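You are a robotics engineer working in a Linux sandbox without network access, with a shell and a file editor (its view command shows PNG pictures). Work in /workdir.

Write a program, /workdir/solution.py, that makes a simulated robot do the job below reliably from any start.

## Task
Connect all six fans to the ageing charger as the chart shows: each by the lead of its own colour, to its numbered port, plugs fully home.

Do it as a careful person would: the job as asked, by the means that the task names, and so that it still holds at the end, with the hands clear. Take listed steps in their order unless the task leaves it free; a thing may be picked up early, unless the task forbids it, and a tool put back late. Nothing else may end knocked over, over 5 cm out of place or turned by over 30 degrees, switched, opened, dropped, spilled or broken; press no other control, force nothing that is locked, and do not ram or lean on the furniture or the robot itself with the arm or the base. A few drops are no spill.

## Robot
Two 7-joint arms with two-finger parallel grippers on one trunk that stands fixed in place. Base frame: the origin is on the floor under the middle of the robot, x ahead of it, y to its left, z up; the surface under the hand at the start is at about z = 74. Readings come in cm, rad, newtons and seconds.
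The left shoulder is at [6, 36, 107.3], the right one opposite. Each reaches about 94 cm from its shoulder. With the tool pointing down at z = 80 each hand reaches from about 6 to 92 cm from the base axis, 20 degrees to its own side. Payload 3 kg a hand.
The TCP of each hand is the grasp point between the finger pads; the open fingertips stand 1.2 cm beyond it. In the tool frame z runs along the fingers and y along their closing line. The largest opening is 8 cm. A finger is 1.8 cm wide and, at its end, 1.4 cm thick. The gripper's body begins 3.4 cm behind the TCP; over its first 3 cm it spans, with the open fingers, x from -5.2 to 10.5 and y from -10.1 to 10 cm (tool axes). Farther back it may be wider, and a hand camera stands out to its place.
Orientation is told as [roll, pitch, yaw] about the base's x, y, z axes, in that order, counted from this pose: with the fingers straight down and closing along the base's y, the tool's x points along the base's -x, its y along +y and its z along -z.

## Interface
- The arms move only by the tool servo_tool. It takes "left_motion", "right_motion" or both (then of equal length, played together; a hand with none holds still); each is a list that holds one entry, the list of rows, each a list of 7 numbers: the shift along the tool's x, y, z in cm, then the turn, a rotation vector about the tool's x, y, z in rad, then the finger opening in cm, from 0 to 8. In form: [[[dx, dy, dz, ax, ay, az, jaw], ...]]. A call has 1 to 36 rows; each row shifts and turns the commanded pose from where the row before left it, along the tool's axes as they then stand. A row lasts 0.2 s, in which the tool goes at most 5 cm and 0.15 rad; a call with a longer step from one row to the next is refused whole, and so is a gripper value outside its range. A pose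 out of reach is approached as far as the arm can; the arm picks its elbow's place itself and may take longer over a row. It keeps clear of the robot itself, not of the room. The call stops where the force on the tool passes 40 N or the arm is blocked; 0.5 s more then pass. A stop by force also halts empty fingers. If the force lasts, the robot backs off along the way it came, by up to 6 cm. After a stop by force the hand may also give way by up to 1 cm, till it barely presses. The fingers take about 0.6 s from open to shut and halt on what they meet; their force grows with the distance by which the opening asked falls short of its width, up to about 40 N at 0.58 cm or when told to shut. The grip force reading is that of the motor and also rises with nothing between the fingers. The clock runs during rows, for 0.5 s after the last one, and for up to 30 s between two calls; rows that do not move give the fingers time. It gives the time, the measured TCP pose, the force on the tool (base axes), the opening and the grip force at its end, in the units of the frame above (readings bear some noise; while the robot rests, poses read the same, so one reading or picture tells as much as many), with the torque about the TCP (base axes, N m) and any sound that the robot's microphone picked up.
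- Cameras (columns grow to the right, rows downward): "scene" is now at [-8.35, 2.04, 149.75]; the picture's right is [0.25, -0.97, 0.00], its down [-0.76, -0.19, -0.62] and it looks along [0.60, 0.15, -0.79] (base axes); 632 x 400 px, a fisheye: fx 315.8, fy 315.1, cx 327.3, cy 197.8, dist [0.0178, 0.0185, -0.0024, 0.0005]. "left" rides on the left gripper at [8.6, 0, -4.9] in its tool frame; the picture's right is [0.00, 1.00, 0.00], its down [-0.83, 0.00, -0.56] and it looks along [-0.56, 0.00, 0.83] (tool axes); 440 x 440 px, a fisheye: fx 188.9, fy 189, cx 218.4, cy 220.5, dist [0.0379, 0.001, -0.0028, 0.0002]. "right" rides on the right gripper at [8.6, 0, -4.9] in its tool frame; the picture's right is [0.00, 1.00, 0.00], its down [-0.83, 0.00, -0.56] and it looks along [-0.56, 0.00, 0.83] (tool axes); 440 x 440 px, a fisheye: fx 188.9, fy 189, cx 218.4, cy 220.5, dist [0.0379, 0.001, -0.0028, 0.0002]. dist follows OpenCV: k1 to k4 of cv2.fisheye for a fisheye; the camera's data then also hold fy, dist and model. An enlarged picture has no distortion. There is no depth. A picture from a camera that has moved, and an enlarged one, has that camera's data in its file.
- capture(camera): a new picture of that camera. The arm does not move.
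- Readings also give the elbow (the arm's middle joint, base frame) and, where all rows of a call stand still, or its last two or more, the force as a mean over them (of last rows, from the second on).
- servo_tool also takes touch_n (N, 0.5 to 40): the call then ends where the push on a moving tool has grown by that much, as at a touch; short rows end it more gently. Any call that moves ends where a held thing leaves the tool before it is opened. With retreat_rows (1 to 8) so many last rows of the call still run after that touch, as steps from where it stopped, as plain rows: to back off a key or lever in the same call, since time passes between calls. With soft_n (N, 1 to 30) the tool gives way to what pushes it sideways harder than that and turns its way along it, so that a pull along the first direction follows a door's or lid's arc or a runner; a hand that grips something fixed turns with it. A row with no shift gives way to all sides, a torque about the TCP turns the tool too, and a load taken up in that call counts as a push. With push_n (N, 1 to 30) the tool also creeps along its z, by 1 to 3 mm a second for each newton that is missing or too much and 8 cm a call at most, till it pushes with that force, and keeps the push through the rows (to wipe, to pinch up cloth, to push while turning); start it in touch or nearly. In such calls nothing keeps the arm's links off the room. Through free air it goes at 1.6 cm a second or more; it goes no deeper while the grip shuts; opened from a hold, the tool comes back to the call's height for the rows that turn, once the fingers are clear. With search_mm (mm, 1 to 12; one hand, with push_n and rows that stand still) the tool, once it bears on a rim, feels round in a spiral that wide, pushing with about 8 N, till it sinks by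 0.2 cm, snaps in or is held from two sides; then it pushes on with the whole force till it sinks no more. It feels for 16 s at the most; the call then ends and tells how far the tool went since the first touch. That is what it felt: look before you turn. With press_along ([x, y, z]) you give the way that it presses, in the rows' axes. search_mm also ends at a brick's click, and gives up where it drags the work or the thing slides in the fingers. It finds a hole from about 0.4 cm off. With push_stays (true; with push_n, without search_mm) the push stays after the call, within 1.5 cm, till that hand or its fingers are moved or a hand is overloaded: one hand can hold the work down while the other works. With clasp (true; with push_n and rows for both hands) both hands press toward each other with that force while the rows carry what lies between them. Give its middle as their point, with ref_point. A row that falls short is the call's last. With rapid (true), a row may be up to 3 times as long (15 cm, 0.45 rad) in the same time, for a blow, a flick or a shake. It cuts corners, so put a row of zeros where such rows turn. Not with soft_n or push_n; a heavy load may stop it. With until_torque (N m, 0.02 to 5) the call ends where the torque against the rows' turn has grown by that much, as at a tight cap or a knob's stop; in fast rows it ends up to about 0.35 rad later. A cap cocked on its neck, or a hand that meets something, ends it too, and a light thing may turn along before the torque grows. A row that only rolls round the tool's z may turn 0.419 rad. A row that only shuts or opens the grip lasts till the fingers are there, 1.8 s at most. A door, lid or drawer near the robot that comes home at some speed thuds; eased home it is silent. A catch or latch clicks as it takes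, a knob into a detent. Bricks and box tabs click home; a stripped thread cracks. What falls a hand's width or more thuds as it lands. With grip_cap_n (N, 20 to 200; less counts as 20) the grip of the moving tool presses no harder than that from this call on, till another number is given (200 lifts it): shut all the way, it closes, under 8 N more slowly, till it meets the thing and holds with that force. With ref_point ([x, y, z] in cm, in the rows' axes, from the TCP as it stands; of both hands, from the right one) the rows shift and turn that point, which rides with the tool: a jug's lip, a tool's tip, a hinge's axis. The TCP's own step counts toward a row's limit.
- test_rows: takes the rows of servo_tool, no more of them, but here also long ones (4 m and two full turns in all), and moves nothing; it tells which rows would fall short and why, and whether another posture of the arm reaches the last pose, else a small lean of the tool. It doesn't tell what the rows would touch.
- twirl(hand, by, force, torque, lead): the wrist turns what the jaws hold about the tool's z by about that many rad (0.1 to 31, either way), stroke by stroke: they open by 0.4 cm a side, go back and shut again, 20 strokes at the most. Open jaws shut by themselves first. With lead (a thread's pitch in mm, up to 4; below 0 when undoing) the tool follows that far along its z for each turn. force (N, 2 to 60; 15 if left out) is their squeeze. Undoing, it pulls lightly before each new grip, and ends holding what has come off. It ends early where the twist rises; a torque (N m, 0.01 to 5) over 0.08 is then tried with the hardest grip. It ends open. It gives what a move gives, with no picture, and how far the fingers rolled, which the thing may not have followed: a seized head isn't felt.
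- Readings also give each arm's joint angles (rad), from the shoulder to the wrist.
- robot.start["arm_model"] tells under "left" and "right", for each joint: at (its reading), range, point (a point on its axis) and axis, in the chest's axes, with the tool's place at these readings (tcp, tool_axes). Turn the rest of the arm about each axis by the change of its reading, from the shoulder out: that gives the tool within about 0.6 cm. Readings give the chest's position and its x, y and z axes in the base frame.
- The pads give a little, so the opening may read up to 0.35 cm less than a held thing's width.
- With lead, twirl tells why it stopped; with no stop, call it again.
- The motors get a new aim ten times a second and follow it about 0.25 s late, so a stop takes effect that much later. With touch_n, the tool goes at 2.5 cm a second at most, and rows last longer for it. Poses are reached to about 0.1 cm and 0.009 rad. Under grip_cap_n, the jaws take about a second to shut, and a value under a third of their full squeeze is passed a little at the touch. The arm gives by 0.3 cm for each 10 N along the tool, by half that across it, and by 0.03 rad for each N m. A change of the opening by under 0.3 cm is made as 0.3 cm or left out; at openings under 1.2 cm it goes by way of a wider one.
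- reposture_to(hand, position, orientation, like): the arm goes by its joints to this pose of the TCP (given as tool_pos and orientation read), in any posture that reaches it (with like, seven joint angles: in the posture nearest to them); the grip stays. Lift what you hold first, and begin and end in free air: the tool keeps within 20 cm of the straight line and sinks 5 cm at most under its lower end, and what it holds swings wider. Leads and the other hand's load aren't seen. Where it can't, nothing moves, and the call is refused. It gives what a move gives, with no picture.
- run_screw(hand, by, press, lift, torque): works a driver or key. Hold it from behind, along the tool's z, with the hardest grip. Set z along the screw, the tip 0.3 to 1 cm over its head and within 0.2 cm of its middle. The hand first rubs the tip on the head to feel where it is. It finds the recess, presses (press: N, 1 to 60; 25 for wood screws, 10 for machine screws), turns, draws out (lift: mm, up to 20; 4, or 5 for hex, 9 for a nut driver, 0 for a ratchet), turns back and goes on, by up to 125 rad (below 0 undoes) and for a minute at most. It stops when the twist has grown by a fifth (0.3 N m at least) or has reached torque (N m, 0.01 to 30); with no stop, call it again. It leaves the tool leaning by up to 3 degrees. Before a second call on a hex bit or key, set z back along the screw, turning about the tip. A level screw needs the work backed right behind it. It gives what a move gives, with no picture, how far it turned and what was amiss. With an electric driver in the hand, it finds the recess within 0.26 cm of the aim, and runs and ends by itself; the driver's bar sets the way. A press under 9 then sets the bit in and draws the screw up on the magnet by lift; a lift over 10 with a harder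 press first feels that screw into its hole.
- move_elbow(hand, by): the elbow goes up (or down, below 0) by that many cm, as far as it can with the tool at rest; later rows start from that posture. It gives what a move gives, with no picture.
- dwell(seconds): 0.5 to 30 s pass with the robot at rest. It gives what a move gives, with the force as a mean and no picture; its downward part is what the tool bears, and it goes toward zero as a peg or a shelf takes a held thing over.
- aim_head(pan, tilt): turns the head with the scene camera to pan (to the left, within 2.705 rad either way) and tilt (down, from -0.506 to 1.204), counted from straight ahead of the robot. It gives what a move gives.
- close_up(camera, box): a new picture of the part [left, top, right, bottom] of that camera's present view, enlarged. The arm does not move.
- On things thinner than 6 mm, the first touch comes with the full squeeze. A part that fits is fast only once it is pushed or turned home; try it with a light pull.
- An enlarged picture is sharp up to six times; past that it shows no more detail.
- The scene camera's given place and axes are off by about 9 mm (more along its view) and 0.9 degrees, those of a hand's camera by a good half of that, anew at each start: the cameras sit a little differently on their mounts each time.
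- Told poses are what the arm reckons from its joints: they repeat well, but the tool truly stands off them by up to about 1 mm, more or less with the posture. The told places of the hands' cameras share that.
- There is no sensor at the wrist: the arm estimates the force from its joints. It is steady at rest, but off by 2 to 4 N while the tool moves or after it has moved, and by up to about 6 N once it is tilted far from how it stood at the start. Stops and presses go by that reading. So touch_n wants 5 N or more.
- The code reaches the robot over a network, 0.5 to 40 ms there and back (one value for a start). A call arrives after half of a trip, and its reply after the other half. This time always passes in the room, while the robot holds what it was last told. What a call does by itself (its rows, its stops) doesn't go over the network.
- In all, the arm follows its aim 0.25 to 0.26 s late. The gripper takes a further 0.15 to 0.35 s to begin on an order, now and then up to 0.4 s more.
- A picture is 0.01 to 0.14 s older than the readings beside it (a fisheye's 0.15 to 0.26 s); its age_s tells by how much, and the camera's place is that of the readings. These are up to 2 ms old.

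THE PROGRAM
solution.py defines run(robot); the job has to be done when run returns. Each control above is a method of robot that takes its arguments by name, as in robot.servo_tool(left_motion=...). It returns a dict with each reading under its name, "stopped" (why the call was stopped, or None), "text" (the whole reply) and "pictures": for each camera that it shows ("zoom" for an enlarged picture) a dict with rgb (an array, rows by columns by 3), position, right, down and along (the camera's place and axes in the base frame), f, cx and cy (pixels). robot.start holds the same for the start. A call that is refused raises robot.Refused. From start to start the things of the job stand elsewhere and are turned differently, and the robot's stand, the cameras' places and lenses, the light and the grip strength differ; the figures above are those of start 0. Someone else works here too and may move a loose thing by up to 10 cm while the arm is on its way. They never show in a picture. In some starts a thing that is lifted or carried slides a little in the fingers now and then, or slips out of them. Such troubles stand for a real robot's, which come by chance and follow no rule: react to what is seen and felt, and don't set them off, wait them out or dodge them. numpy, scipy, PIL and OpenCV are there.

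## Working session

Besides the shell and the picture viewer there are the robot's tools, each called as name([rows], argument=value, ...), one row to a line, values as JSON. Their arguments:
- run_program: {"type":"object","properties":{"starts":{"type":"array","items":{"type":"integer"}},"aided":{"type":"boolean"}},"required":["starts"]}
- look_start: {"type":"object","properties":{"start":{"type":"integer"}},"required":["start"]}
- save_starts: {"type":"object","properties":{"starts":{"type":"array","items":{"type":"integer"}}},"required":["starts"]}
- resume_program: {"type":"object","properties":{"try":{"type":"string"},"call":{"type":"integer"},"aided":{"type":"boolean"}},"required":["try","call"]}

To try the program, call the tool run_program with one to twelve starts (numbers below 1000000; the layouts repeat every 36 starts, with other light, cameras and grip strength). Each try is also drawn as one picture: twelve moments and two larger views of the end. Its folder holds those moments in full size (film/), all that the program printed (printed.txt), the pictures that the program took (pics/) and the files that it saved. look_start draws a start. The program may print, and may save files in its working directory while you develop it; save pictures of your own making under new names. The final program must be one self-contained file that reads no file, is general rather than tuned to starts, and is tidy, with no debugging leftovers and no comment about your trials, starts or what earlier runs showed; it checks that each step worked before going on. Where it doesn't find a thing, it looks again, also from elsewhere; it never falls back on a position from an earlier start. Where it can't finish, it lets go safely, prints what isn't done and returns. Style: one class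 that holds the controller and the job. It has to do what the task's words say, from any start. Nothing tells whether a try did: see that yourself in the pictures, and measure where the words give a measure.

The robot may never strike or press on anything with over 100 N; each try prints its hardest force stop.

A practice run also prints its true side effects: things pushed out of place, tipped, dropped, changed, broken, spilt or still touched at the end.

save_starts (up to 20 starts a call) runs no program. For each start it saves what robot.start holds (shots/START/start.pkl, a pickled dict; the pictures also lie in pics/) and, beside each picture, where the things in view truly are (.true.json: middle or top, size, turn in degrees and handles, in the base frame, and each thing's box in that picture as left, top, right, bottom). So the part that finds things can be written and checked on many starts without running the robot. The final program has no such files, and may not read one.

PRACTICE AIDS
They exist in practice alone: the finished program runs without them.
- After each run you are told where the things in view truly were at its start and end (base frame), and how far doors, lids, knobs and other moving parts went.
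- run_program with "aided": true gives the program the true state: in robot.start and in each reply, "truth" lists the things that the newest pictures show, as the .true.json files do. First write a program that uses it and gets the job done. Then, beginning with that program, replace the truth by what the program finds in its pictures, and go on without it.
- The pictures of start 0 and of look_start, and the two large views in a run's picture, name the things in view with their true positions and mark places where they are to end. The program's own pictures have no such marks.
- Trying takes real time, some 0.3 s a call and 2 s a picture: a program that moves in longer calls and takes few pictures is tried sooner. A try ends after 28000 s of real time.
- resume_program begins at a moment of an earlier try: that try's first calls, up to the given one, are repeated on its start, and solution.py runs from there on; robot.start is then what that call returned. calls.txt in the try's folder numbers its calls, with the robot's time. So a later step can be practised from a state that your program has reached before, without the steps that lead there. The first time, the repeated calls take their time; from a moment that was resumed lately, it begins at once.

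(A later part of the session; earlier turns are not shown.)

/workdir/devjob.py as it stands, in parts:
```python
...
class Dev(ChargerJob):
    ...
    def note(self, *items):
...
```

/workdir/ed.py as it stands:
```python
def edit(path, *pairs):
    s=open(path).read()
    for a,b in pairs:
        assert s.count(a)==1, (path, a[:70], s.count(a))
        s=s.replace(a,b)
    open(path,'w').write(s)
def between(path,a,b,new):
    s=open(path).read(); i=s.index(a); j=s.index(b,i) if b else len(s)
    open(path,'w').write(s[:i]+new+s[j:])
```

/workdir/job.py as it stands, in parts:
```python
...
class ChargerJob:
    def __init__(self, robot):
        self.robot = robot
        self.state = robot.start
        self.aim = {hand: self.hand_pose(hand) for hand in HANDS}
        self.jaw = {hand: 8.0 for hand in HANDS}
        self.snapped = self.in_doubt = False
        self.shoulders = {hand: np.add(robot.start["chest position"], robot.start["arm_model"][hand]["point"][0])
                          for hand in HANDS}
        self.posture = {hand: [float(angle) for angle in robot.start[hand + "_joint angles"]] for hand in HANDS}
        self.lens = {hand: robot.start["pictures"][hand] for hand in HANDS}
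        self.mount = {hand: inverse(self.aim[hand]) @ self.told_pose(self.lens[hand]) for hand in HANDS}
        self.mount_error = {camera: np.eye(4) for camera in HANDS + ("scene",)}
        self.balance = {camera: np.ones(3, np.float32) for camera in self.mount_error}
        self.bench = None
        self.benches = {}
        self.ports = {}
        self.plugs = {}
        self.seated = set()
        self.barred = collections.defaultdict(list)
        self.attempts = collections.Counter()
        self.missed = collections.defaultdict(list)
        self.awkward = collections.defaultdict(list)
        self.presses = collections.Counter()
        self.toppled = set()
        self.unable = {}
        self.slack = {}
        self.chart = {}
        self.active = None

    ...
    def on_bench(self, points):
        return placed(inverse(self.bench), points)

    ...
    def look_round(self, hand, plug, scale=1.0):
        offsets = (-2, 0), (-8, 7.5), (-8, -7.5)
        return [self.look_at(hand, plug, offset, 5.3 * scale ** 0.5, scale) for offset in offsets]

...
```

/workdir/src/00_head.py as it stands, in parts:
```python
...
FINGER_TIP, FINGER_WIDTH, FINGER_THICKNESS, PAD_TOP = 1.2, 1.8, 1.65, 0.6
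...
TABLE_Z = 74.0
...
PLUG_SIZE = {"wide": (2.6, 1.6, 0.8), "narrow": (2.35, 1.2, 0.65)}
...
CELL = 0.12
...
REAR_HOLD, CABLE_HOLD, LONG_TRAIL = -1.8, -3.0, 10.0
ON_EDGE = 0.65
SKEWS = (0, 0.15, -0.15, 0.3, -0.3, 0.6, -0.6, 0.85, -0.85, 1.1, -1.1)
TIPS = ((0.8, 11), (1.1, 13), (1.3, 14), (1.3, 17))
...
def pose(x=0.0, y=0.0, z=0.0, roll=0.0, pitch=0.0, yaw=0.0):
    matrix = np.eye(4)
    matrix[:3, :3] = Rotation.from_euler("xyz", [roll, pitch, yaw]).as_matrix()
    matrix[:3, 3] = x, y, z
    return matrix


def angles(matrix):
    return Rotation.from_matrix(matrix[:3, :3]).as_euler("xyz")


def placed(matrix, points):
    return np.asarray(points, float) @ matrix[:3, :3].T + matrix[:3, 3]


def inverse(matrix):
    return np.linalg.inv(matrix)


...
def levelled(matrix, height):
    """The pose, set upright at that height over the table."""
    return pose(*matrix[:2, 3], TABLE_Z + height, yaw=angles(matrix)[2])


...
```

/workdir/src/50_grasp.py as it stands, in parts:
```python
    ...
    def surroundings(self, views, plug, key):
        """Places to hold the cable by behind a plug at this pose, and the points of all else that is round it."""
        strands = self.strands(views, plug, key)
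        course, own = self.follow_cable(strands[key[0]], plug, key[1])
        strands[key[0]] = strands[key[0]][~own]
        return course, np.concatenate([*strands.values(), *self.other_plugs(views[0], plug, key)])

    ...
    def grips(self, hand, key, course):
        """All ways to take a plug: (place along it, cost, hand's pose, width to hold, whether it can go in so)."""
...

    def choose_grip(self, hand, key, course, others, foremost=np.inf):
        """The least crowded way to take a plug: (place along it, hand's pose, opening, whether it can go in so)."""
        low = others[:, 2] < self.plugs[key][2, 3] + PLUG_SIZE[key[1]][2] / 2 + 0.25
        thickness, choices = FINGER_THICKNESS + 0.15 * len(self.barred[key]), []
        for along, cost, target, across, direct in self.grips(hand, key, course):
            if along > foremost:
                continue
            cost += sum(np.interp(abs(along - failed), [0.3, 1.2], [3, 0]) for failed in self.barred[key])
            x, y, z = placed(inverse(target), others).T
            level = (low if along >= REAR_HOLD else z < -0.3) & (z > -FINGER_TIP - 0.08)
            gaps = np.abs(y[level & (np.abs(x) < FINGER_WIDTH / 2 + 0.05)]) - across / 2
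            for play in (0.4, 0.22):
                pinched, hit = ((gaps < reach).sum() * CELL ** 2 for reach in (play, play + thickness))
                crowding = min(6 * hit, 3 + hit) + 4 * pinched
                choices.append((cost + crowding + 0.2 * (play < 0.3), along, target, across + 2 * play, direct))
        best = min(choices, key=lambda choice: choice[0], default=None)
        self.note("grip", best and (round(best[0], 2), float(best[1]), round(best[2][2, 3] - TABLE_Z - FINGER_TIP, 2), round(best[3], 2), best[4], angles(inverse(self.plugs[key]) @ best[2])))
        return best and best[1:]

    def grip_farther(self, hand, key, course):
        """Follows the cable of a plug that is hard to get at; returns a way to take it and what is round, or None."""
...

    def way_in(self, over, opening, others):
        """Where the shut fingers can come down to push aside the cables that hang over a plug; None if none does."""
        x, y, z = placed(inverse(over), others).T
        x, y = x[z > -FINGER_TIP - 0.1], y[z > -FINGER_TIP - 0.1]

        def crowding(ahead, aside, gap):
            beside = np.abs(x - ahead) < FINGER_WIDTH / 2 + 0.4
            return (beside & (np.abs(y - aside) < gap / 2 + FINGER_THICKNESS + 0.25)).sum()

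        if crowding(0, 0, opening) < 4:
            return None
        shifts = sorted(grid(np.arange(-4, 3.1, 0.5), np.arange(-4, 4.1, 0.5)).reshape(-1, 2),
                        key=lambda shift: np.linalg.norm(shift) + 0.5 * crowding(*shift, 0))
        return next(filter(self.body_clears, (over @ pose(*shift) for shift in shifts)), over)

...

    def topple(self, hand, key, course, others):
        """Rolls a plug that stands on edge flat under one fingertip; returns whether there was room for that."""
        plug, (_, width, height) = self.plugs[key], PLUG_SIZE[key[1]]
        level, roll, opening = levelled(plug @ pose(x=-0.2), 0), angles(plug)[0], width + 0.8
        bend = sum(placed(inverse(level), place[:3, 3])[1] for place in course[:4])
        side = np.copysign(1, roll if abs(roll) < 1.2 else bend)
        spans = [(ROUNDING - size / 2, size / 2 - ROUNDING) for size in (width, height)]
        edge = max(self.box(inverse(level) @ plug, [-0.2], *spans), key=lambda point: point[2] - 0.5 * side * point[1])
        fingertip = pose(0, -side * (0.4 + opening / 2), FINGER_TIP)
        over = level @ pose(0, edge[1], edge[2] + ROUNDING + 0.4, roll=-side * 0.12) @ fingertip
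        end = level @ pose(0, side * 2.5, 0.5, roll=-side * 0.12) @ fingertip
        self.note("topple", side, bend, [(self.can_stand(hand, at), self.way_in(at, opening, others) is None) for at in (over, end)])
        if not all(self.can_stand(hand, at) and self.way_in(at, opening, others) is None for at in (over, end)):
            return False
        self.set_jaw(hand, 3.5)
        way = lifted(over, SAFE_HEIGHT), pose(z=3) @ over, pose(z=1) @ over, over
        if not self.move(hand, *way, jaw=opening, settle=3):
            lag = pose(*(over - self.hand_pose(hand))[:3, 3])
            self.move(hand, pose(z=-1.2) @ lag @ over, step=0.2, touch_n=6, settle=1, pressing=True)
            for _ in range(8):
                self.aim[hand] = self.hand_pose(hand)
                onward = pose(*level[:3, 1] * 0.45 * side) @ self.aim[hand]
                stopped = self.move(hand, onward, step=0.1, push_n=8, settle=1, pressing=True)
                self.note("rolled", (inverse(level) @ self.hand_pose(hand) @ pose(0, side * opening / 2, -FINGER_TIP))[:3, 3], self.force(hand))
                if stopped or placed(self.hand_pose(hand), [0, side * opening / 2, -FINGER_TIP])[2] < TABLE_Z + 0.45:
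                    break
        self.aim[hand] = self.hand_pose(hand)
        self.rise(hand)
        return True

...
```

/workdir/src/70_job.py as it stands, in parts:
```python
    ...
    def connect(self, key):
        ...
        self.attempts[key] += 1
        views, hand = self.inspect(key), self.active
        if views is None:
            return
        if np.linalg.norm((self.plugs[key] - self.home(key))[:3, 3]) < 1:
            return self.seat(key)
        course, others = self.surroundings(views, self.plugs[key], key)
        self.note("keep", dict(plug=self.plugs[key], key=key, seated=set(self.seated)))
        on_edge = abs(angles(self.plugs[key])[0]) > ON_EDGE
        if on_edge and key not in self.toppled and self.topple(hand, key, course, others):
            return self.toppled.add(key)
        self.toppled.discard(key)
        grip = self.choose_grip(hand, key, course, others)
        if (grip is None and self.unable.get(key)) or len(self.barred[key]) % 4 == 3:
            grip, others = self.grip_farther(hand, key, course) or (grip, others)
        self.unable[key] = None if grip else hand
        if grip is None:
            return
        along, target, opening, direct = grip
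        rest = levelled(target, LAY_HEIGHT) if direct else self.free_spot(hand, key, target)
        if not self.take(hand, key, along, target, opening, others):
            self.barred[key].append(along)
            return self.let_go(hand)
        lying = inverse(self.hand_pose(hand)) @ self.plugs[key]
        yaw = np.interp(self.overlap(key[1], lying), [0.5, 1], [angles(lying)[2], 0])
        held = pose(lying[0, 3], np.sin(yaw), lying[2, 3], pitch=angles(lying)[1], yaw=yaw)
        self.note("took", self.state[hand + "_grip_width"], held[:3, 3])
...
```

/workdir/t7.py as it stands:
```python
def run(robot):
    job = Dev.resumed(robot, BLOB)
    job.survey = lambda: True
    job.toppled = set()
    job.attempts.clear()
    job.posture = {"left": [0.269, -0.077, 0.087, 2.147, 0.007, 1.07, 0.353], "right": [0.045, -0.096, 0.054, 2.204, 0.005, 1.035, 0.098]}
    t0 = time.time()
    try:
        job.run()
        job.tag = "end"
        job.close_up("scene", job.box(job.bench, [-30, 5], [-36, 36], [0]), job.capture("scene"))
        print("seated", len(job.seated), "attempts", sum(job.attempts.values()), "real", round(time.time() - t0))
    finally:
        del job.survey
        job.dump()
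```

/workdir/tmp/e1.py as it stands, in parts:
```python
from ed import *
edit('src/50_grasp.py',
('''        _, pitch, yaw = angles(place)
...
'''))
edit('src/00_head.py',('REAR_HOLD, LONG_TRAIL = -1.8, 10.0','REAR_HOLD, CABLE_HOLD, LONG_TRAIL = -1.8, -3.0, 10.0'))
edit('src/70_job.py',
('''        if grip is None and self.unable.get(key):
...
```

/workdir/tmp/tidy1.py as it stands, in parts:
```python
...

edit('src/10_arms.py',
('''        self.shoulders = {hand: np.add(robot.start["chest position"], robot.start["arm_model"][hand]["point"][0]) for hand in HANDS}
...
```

View /workdir/runs/072_start105/film.png

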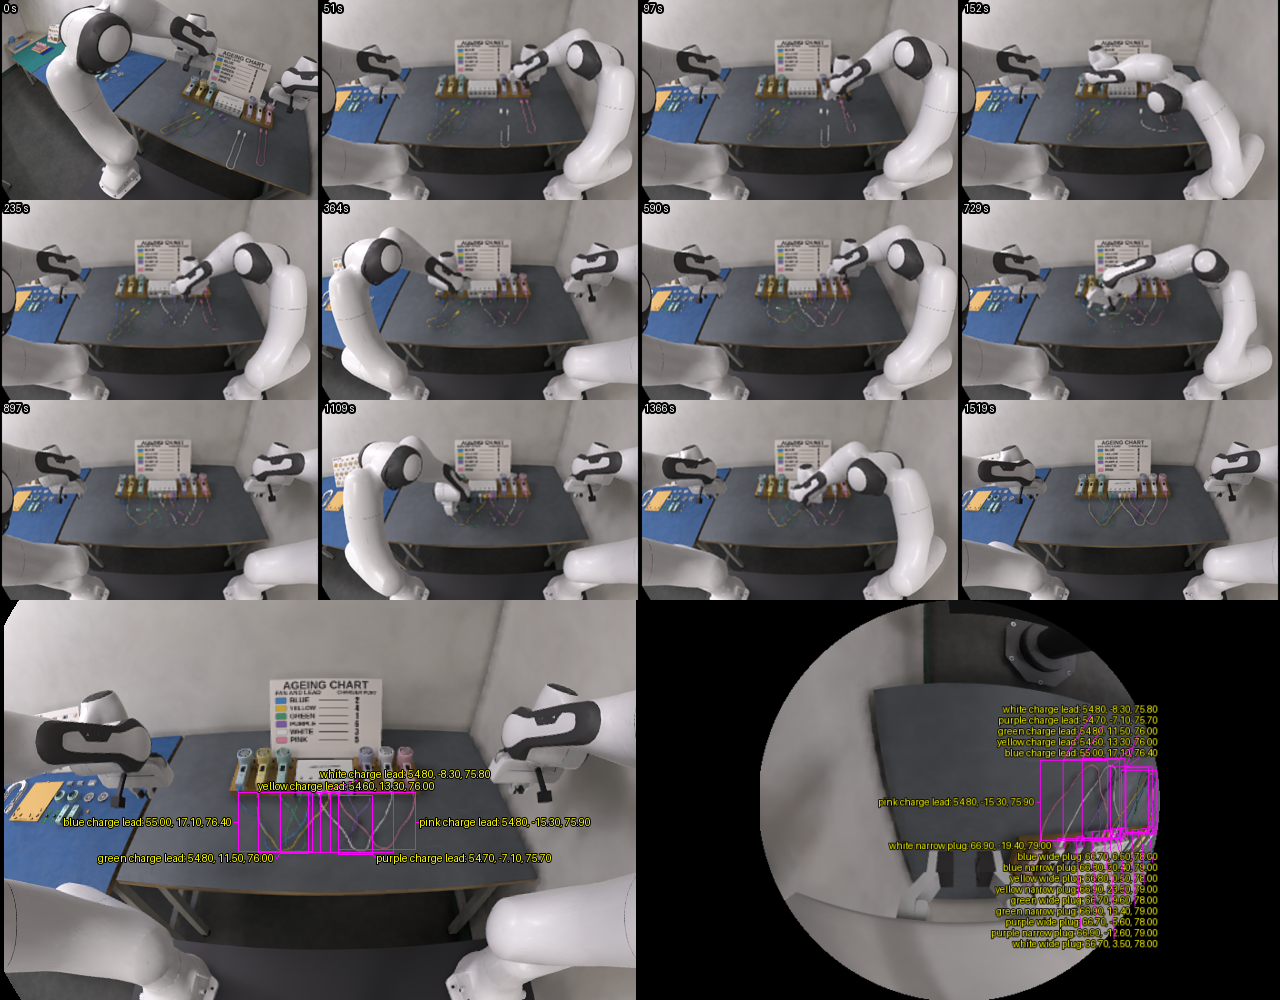

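```bash
cd /workdir && cat > tmp/e2.py <<'EOF'
from ed import *
between('src/50_grasp.py','    def choose_grip(self','    def way_in(self','''    def weigh_grips(self, hand, key, course, others):
        """The ways to take a plug, best first: (cost, place along it, hand's pose, opening, direct, what is round)."""
        low = others[:, 2] < self.plugs[key][2, 3] + PLUG_SIZE[key[1]][2] / 2 + 0.25
        thickness, choices = FINGER_THICKNESS + 0.15 * len(self.barred[key]), []
        for along, cost, target, across, direct in self.grips(hand, key, course):
            cost += sum(np.interp(abs(along - failed), [0.3, 1.2], [3, 0]) for failed in self.barred[key])
            x, y, z = placed(inverse(target), others).T
            level = (low if along >= REAR_HOLD else z < -0.3) & (z > -FINGER_TIP - 0.08)
            gaps = np.abs(y[level & (np.abs(x) < FINGER_WIDTH / 2 + 0.05)]) - across / 2
            for play in (0.4, 0.22):
                pinched, hit = ((gaps < reach).sum() * CELL ** 2 for reach in (play, play + thickness))
                crowding = min(6 * hit, 3 + hit) + 4 * pinched + 0.2 * (play < 0.3)
                choices.append((cost + crowding, along, target, across + 2 * play, direct, others))
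        return sorted(choices, key=lambda choice: choice[0])

    def grips_farther(self, hand, key, course):
        """Follows the cable of a plug that is hard to get at, till there are ways to take it."""
        choices, more = [], course
        while more and not choices and len(course) < 20:
            stand_in, foremost = course[-1] @ pose(x=PLUG_SIZE[key[1]][0] / 2), CABLE_HOLD - len(course)
            more, others = self.surroundings(self.look_round(hand, stand_in), stand_in, key)
            course = course + more
            self.note("farther", [self.on_bench(place[:3, 3]) for place in more])
            choices = [choice for choice in self.weigh_grips(hand, key, course, others) if choice[1] <= foremost]
        return choices

    def choose_grip(self, hand, key, course, others):
        """The best way to take a plug, or None; it looks farther on if that is poor, or if neither hand has one."""
        choices = self.weigh_grips(hand, key, course, others)
        if choices[0][0] > POOR_GRIP if choices else self.unable.get(key):
            choices += self.grips_farther(hand, key, course)
        self.unable[key] = None if choices else hand
        best = min(choices, key=lambda choice: choice[0], default=None)
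        self.note("grip", best and (round(best[0], 2), float(best[1]), round(best[2][2, 3] - TABLE_Z - FINGER_TIP, 2), round(best[3], 2), best[4], angles(inverse(self.plugs[key]) @ best[2])))
        return best and best[1:]

''')
edit('src/00_head.py',('ON_EDGE = 0.65\n','ON_EDGE, POOR_GRIP = 0.65, 6.5\n'))
edit('src/70_job.py',
('''        if (grip is None and self.unable.get(key)) or len(self.barred[key]) % 4 == 3:
            grip, others = self.grip_farther(hand, key, course) or (grip, others)
        self.unable[key] = None if grip else hand
''',''),
('along, target, opening, direct = grip','along, target, opening, direct, others = grip'))
EOF
cat ed.py; PYTHONPATH=$PYTHONPATH:. python3 tmp/e2.py && sed -n '/def weigh_grips/,/def way_in/p' src/50_grasp.py | tail -20 && python3 mkres.py 070_start105 312 t7.py && python3 mkfinal.py
```

```text
def edit(path, *pairs):
    s=open(path).read()
    for a,b in pairs:
        assert s.count(a)==1, (path, a[:70], s.count(a))
        s=s.replace(a,b)
    open(path,'w').write(s)
def between(path,a,b,new):
    s=open(path).read(); i=s.index(a); j=s.index(b,i) if b else len(s)
    open(path,'w').write(s[:i]+new+s[j:])
        choices, more = [], course
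        while more and not choices and len(course) < 20:
            stand_in, foremost = course[-1] @ pose(x=PLUG_SIZE[key[1]][0] / 2), CABLE_HOLD - len(course)
            more, others = self.surroundings(self.look_round(hand, stand_in), stand_in, key)
            course = course + more
            self.note("farther", [self.on_bench(place[:3, 3]) for place in more])
            choices = [choice for choice in self.weigh_grips(hand, key, course, others) if choice[1] <= foremost]
        return choices

    def choose_grip(self, hand, key, course, others):
        """The best way to take a plug, or None; it looks farther on if that is poor, or if neither hand has one."""
        choices = self.weigh_grips(hand, key, course, others)
        if choices[0][0] > POOR_GRIP if choices else self.unable.get(key):
            choices += self.grips_farther(hand, key, course)
        self.unable[key] = None if choices else hand
        best = min(choices, key=lambda choice: choice[0], default=None)
        self.note("grip", best and (round(best[0], 2), float(best[1]), round(best[2][2, 3] - TABLE_Z - FINGER_TIP, 2), round(best[3], 2), best[4], angles(inverse(self.plugs[key]) @ best[2])))
        return best and best[1:]

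    def way_in(self, over, opening, others):
[33, 56, 83, 110, 138, 166, 193, 228, 256, 283, 312, 359, 402, 445, 487, 521, 549, 597, 627, 635, 679, 688, 735, 749, 762, 779, 805, 831, 848]
const MORPH_CLOSE
const TCP
const TM_CCORR
const INTER_AREA
const INTER_LINEAR
1481 lines; longest 120 ; over 130: 0
```

resume_program(try="runs/070_start105", call=312)

```text
start 105: the program ran to its end; ended at 1808 s after 967 calls; force stops 0; side effects: none; picture: runs/073_start105/film.png
truly, at the start (base frame, cm): blue charge lead middle [48.3, 28.9, 74.4]; blue wide plug middle [62.3, 28.2, 74.4], turned -84.0 degrees; blue narrow plug middle [61.7, 32.1, 74.4], turned -84.0 degrees; yellow charge lead middle [44.5, 26.3, 74.2]; yellow wide plug middle [55.2, 17.3, 74.4], turned -123.0 degrees; yellow narrow plug middle [57.3, 20.7, 74.4], turned -123.0 degrees; green charge lead middle [50.5, 16.3, 74.4]; green wide plug middle [62.9, 10.5, 74.4], turned -107.0 degrees; green narrow plug middle [64.0, 14.3, 74.4], turned -107.0 degrees; purple charge lead middle [50.6, 9.3, 74.2]; purple wide plug middle [63.7, 4.6, 74.4], turned -118.0 degrees; purple narrow plug middle [61.8, 1.1, 74.4], turned -118.0 degrees; white charge lead middle [42.3, -10.7, 74.2]; white wide plug middle [56.2, -9.6, 74.4], turned -94.0 degrees; white narrow plug middle [55.9, -13.6, 74.4], turned -94.0 degrees; pink charge lead middle [50.3, -26.3, 74.2]
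truly, at the end (base frame, cm): blue charge lead middle [54.8, 18.0, 75.8]; blue wide plug middle [66.8, 6.5, 78.0], turned -90.0 degrees; blue narrow plug middle [66.9, 30.4, 79.0], turned -90.0 degrees; yellow charge lead middle [55.5, 15.0, 75.9]; yellow wide plug middle [66.7, 0.3, 77.9], turned -85.0 degrees; yellow narrow plug middle [66.9, 23.5, 79.0], turned -90.0 degrees; green charge lead middle [54.4, 19.1, 75.8]; green wide plug middle [66.7, 9.5, 77.9], turned 90.0 degrees; green narrow plug middle [52.9, 36.1, 74.9], turned -107.0 degrees; purple charge lead middle [54.7, -6.9, 75.7]; purple wide plug middle [66.7, -5.6, 78.0], turned -86.0 degrees; purple narrow plug middle [66.9, -12.5, 79.0], turned -90.0 degrees; white charge lead middle [54.6, -7.9, 75.9]; white wide plug middle [66.8, 3.5, 78.0], turned -90.0 degrees; white narrow plug middle [66.9, -19.4, 79.0], turned -90.0 degrees; pink charge lead middle [54.8, -15.3, 75.9]
Not done: the green lead is not fully home in its fan.
seated 11 attempts 23 real 1771
```

```bash
cd /workdir && python3 brief.py -a 073_start105 | cut -c1-420
```

```text
## 073_start105
#312 green N [#314 home in True [-1.828 7.881 0.5 ]] [#316 home in True [-1.828 8.181 0.5 ]] L s1.00 @-1.9 8.2 1.1 rpy -0.9 0.4 1.3 [#322 topple -1.0 -0.307 [(False, True), (False, True)]] [#328 farther [array([-3.573, -0.191, 4.409]), array([-4.041, -1.084, 4.283]), array] | g 8.2 -5.0 3.2 INDIRECT skew-0.2 anchor -10 -5 18 tangled entry 1.0 0.0 [#336 stop row 4 ( touch 7] down -0.07 0.07 0.95 [PADS 0.22 0.00]
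#360 green N [#363 home in True [-2.013 8.08 0.5 ]] L s1.00 @-2.1 8.2 1.0 rpy -1.1 0.3 1.2 [#369 topple -1.0 -0.598 [(False, True), (False, True)]] [#375 farther [array([-4.085, -0.343, 4.219]), array([-4.523, -1.204, 4.023])]] | g 9.5 -7.0 3.6 INDIRECT skew-0.2 anchor -10 -5 18 tangled entry 0.0 0.5 [#383 stop row 7 ( touch 7] down -0.04 0.03 0.37 [PADS 0.15 0.00]
#408 green N [#411 home in True [-2.284 8.16 0.5 ]] L s1.00 @-2.4 8.1 1.1 rpy -1.0 0.3 1.1 [#417 topple -1.0 -0.642 [(False, True), (False, True)]] | g 5.9 -4.0 2.2 INDIRECT skew-0.9 anchor -19 6 18 tangled entry 0.0 0.0 [#435 heard pop] down 0.01 -0.11 -0.15 
     #448 seat white w s0.15 -0.47 -0.49 -0.10 0.12 0.09 
     #448 seat white w s0.12 -0.52 -0.46 0.10 0.00 0.05 
     #452 seat white w s0.14 -0.58 -0.54 -0.01 0.07 -0.07 
     #452 seat white w s0.14 -0.67 -0.59 -0.10 0.17 -0.09
#461 green N [#464 home in True [-1.999 6.506 0.5 ]] L s1.00 @-2.1 6.5 0.9 rpy -1.2 0.2 1.0 [#470 topple -1.0 -0.065 [(False, True), (False, True)]] [#476 farther [array([-5.661, -1.39 , 3.957]), array([-6.209, -2.201, 3.943]), array] | g 6.5 -10.0 2.8 INDIRECT skew-0.4 w0.14 unhook-4.5 | lay -20.7 -2.8 0.4
#488 green W [#490 home in True [-5.199 6.306 0.5 ]] L s1.00 @-5.1 6.3 0.4 rpy -0.0 0.0 0.3 | g 0.3 -1.1 0.1 skew-0.1 w1.51 | h s0.91 1.25 -0.85 rpy 0.00 -0.02 -0.00 | p 0.07 0.07 20N ok
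#516 blue W [#518 home in True [-3.322 26.726 0.5 ]] [#520 home in True [-3.422 26.726 0.5 ]] L s0.97 @-3.3 26.7 0.7 rpy -0.0 0.2 0.3 | g 3.5 -3.0 0.6 INDIRECT skew-0.1 anchor -19 16 18 entry 0.0 -1.0 w0.13 unhook-4.5 | lay -14.5 29.9 1.2 [PADS 0.21 0.00]
#564 green N [#567 home in True [-9.599 4.306 0.5 ]] L s0.96 @-9.7 4.1 1.3 rpy -0.6 0.1 1.0 | g 0.6 -0.1 0.8 skew-0.1 w1.22 | h s0.74 0.20 -0.64 rpy -0.40 0.02 0.00 | lay -9.7 4.0 0.9
#587 white W [#589 home in True [-1.5 0.4 0.5]] L s0.82 @-1.6 0.7 3.7 rpy -0.1 -0.1 0.5
#595 blue W [#597 home in True [-12.65 33.5 0.5 ]] L s1.00 @-12.7 33.5 0.4 rpy 0.0 0.0 1.3 | g 0.0 -1.8 0.1 w1.49 | h s1.00 1.92 -0.86 rpy -0.00 -0.02 0.01 | p 0.04 0.07 24N ok
#624 green N [#626 home in True [-9.549 4.304 0.5 ]] L s0.89 @-9.5 4.3 0.7 rpy -0.4 0.1 0.9 | g 0.5 -1.2 0.5 entry -1.0 0.5 w1.19 unhook-2.2 | h s0.54 1.90 -0.69 rpy 0.09 -0.04 0.01 | p 0.72 0.72 10N FAIL | h s0.25 1.90 -0.69 rpy 0.09 -0.04 0.01 NOMOUTH | p 0.48 0.48 5N FAIL | h s0.48 1.52 -0.69 rpy 0.09 -0.05 0.05 NOMOUTH | p 0.64 0.64 7N FAIL | lay -10.2 3.5 0.9 [#680 stop row 8 ( touch 7]
#684 green N [#688 home in True [-11.463 16.734 0.5 ]] [#690 home in True [-11.563 15.734 0.5 ]] L s0.98 @-11.8 15.9 1.7 rpy 0.5 1.0 3.1 | g 2.8 0.9 0.4 INDIRECT skew0.2 anchor -20 2 18 tangled w1.28 | lay -13.0 27.0 1.2 [PADS 0.21 0.00] 
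     #721 seat white w s0.60 -0.44 -0.31 -0.16 0.12 0.31
#730 green N [#733 home in True [-13.05 22.75 0.5 ]] [#735 home in True [-13.05 23.15 0.5 ]] L s0.47 @-13.5 23.0 2.7 rpy -0.8 -0.5 2.7 [#741 topple -1.0 0 [(False_, True), (False_, True)]] | g 2.9 0.2 2.2 INDIRECT skew0.8 anchor -16 7 18 tangled w1.22 | lay -14.0 32.2 1.5 [#751 stop row 4 ( touch 7]
#755 green N [#757 home in True [-17.9 28.3 0.5]] [#759 home in True [-18.1 28.3 0.5]] L s0.97 @-18.1 28.3 0.7 rpy 1.0 0.0 0.2 [#765 topple 1.0 -0.069 [(True_, False), (True_, True)]] | g 2.0 -0.5 0.2 INDIRECT anchor -11 11 18 tangled entry 0.5 0.5 w0.63 | lay -18.8 34.5 1.9 [#779 fell short left [ 0.053 -0.003 1.55 ] [ 0.007 0.007 -0.004] [-2.4 -1.1 1.2]]
#783 green N [#785 home in True [-18.9 31.9 0.5]] [#787 home in True [-18.9 32.1 0.5]] L s0.99 @-18.9 31.9 1.0 rpy -1.5 0.4 1.2 [#793 topple 1.0 0.088 [(True_, True), (True_, True)]] [#796 stop row 6 ( touch 6] [#797 rolled [-0.078 -0.282 1.32 ] [ 3.2 -3.5 10.5]] [#798 rolled [-0.061 0.367 1.303] [-1.6 -3.6 8.8]] [#799 rolled [-0.019 0.756 0.961] [-1.4 -2.9 1.4]] [#800 rolled [-0.032 1.055 0.711] [ 0. -3.5 6.3]] [#80
     #811 seat blue n s1.00 -0.21 -0.19 -0.07 -0.02 0.02 
     #815 seat white w s0.52 0.10 -0.14 -0.34 0.18 0.27
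#824 green N [#827 home in True [-18.638 31.707 0.5 ]] L s0.97 @-18.8 31.7 1.0 rpy -1.5 0.4 1.2 | g 2.0 -0.5 0.7 INDIRECT anchor -13 14 18 tangled w0.61 | lay -21.1 37.0 1.9 [#846 fell short left [ 0.259 -0.147 1.89 ] [ 0.018 0.025 -0.004] [-2.1 -2.3 -0.7]
#847 green N [#849 home in True [-20.45 32.7 0.5 ]] [#851 home in True [-20.55 32.8 0.5 ]] L s1.00 @-20.6 32.7 0.9 rpy -1.5 0.3 1.4 [#857 topple 1.0 0.067 [(True_, True), (True_, True)]] [#860 fell short left [ 0.092 -0.101 0.877] [ 0. -0.002 -0.002] [-1.1 -1.1 0.5]] [PADS 0.10 0.00] [PADS 0.14 0.00] [PADS 0.12 0.00] 
     #877 seat blue n s1.00 -0.22 -0.20 -0.05 -0.02 0.02 
     #881 seat white w s0.56 0.15 -0.03 -0.22 0.07 0.34
#890 green N [#893 home in True [-20.463 32.808 0.5 ]] L s1.00 @-20.6 32.6 0.9 rpy -1.5 0.3 1.4 | g 2.0 -0.5 0.6 INDIRECT anchor -13 15 18 tangled w0.61 | lay -21.6 38.0 1.9 [#912 fell short left [ 0.148 -0.127 2.25 ] [ 0.014 0.007 -0.003] [-2.8 -2.2 -2.6]
#913 green N [#915 home in True [-20.05 32.1 0.5 ]] [#917 home in True [-20.05 31.8 0.5 ]] L s0.99 @-20.2 31.9 0.9 rpy -1.5 0.4 1.5 [#923 topple 1.0 0.056 [(True_, True), (True_, True)]] [#926 fell short left [ 0.008 -0.249 1.181] [ 0.003 0.007 -0.004] [-2.7 -3.3 2.3]] [PADS 0.00 0.08] [PADS 0.12 0.00] [PADS 0.16 0.00] [PADS 0.14 0.00] 
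     #943 seat blue n s1.00 -0.21 -0.21 -0.03 -0.02 0.02 
     #947 seat white w s0.54 0.16 0.00 -0.09 -0.01 0.36
#956 green N [#959 home in True [-19.967 31.904 0.5 ]] L s0.99 @-20.2 31.8 1.0 rpy -1.5 0.4 1.5 | g 2.0 -0.5 0.6 INDIRECT anchor -13 14 18 tangled w0.61 | lay -14.2 38.8 1.6
#978 green N [#980 home in True [-15.45 34.35 0.5 ]] [#982 home in True [-15.45 34.45 0.5 ]] L s0.95 @-15.4 34.4 0.9 rpy -1.5 0.3 1.1 [#988 topple 1.0 0.148 [(True_, True), (True_, True)]] [#991 stop row 7 ( touch 6] [#992 rolled [-0.048 -0.455 1.299] [ 0.5 -3.6 8. ]] [#993 rolled [-0.061 0.088 1.35 ] [-2. -3.9 7.1]] [#994 rolled [-0.025 0.768 1.093] [-2.9 -2.4 5. ]] [#995 rolled [-0.036 0.987 0.71 ] [-1.6 -2. 7.2]] 
     #1006 seat blue n s1.00 -0.21 -0.18 -0.07 -0.02 0.02 
     #1010 seat white w s0.58 0.14 0.01 -0.13 0.02 0.37 
     #1024 seat blue n s1.00 -0.20 -0.22 -0.04 -0.02 0.02 
     #1028 seat white w s0.55 0.22 0.03 -0.11 -0.01 0.37 [press blun -0.02] [press whiw 0.49] [press grew -0.01] [press pinw 0.17] 
     #1106 seat white w s0.13 -0.15 -0.15 0.43 -0.24 -0.15 
     #1106 seat white w s0.12 -0.21 0.06 0.04 0.03 0.02 
     #1110 seat white w s0.09 -0.02 -0.01 -0.07 0.06 0.02 
     #1110 seat white w s0.06 -0.64 0.23 -0.15 0.04 0.15 
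     #1115 seat yellow w s1.00 -0.16 0.07 -0.06 -0.10 -0.11 [press yeln -0.01] [press yelw 0.16]
#1151 white W [#1153 home in True [-2.148 1.717 0.5 ]] R s0.86 @-2.1 1.7 0.4 rpy -0.0 0.0 0.6 | g 4.5 -4.0 0.1 INDIRECT skew-0.6 anchor -19 -8 18 entry -1.0 -2.0 w0.14 unhook-3.1 | lay -23.5 5.0 1.2
#1180 white W [#1182 home in True [-22.85 10. 0.5 ]] R s0.89 @-22.9 10.0 0.6 rpy -0.8 0.1 1.6 [#1188 topple -1.0 2.029 [(True_, True), (True_, True)]] [#1191 stop row 8 ( touch 6] [#1192 rolled [ 0.004 -0.397 0.961] [-1.4 -2.6 10.3]] [#1193 rolled [ 0.024 -0.828 0.901] [-1.7 0.3 8.5]] [#1194 rolled [-0.015 -1.245 0.349] [-0.4 0.2 1.9]]
#1196 white W [#1198 home in True [-23.054 9.969 0.5 ]] R s0.92 @-23.1 9.9 0.6 rpy 0.0 0.1 1.8 | g 0.0 -1.8 0.5 w1.49 | h s1.00 1.64 -0.92 rpy -0.00 0.01 -0.01 | p -0.02 -0.02 18N ok [press bluw 0.01]
```

```bash
cd /workdir && cat > tmp/e3.py <<'EOF'
from ed import *
edit('src/50_grasp.py',
('''    def topple(self, hand, key, course, others):
        """Rolls a plug that stands on edge flat under one fingertip; returns whether there was room for that."""
        plug, (_, width, height) = self.plugs[key], PLUG_SIZE[key[1]]
        level, roll, opening = levelled(plug @ pose(x=-0.2), 0), angles(plug)[0], width + 0.8
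        bend = sum(placed(inverse(level), place[:3, 3])[1] for place in course[:4])
        side = np.copysign(1, roll if abs(roll) < 1.2 else bend)
''','''    def sides_to_fall(self, key, course):
        """The sides not yet tried to which a plug on edge may be rolled: as it leans, else first as its cable bends."""
        roll, level = angles(self.plugs[key])[0], levelled(self.plugs[key], 0)
        bend = np.copysign(1, sum(placed(inverse(level), place[:3, 3])[1] for place in course[:4]))
        sides = [np.sign(roll)] if abs(roll) < 1.2 else [bend, -bend]
        return [side for side in sides if abs(roll) > ON_EDGE and side not in self.toppled[key]]

    def topple(self, hand, key, side, others):
        """Rolls a plug that stands on edge flat under one fingertip; returns whether there was room for that."""
        plug, (_, width, height) = self.plugs[key], PLUG_SIZE[key[1]]
        level, opening = levelled(plug @ pose(x=-0.2), 0), width + 0.8
'''),
('self.note("topple", side, bend, [','self.note("topple", side, ['))
edit('src/00_head.py',('self.toppled = set()','self.toppled = collections.defaultdict(list)'))
edit('src/70_job.py',
('''        on_edge = abs(angles(self.plugs[key])[0]) > ON_EDGE
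        if on_edge and key not in self.toppled and self.topple(hand, key, course, others):
            return self.toppled.add(key)
        self.toppled.discard(key)
''','''        for side in self.sides_to_fall(key, course):
            if self.topple(hand, key, side, others):
                return self.toppled[key].append(side)
        self.toppled[key].clear()
'''))
edit('t7.py',('job.toppled = set()','job.toppled = collections.defaultdict(list)'))
EOF
PYTHONPATH=$PYTHONPATH:. python3 tmp/e3.py && python3 mkfinal.py && ./build.sh t3.py && python3 -c "import solution" && ls runs | sed 's/.*start//' | sort -n | uniq | tr '\n' ' '
```

```text
Traceback (most recent call last):
  File "/workdir/tmp/e3.py", line 22, in <module>
    edit('src/00_head.py',('self.toppled = set()','self.toppled = collections.defaultdict(list)'))
    ~~~~^^^^^^^^^^^^^^^^^^^^^^^^^^^^^^^^^^^^^^^^^^^^^^^^^^^^^^^^^^^^^^^^^^^^^^^^^^^^^^^^^^^^^^^^^^
  File "/workdir/ed.py", line 4, in edit
    assert s.count(a)==1, (path, a[:70], s.count(a))
           ^^^^^^^^^^^^^
AssertionError: ('src/00_head.py', 'self.toppled = set()', 0)
```

```bash
cd /workdir && cat > tmp/e4.py <<'EOF'
from ed import *
edit('src/10_arms.py',('self.toppled = set()','self.toppled = collections.defaultdict(list)'))
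edit('src/70_job.py',
('''        on_edge = abs(angles(self.plugs[key])[0]) > ON_EDGE
        if on_edge and key not in self.toppled and self.topple(hand, key, course, others):
            return self.toppled.add(key)
        self.toppled.discard(key)
''','''        for side in self.sides_to_fall(key, course):
            if self.topple(hand, key, side, others):
                return self.toppled[key].append(side)
        self.toppled[key].clear()
'''))
edit('t7.py',('job.toppled = set()','job.toppled = collections.defaultdict(list)'))
EOF
PYTHONPATH=$PYTHONPATH:. python3 tmp/e4.py && python3 mkfinal.py && ./build.sh t3.py && python3 -c "import solution" && ls runs | sed 's/.*start//' | sort -n | uniq | tr '\n' ' '
```

```text
const TCP
const INTER_LINEAR
const MORPH_CLOSE
const INTER_AREA
const TM_CCORR
1486 lines; longest 120 ; over 130: 0
0 1 2 3 4 5 6 7 8 9 10 11 12 13 14 15 16 17 18 19 20 21 22 23 24 25 26 27 28 29 30 31 32 33 34 35 36 37 38 39 40 41 42 43 44 45 46 47 48 49 50 51 52 53 64 67 69 70 72 73 75 82 84 85 100 105 112 116 122 123 125 136 153 154 181 192 196 219 361 365 366 370 371 372 373 377 378 379 383 384 401 406 407 413 415 442 443 449 451 478 509 514 515 521 523 545 550 557 559 586 622 658 
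```

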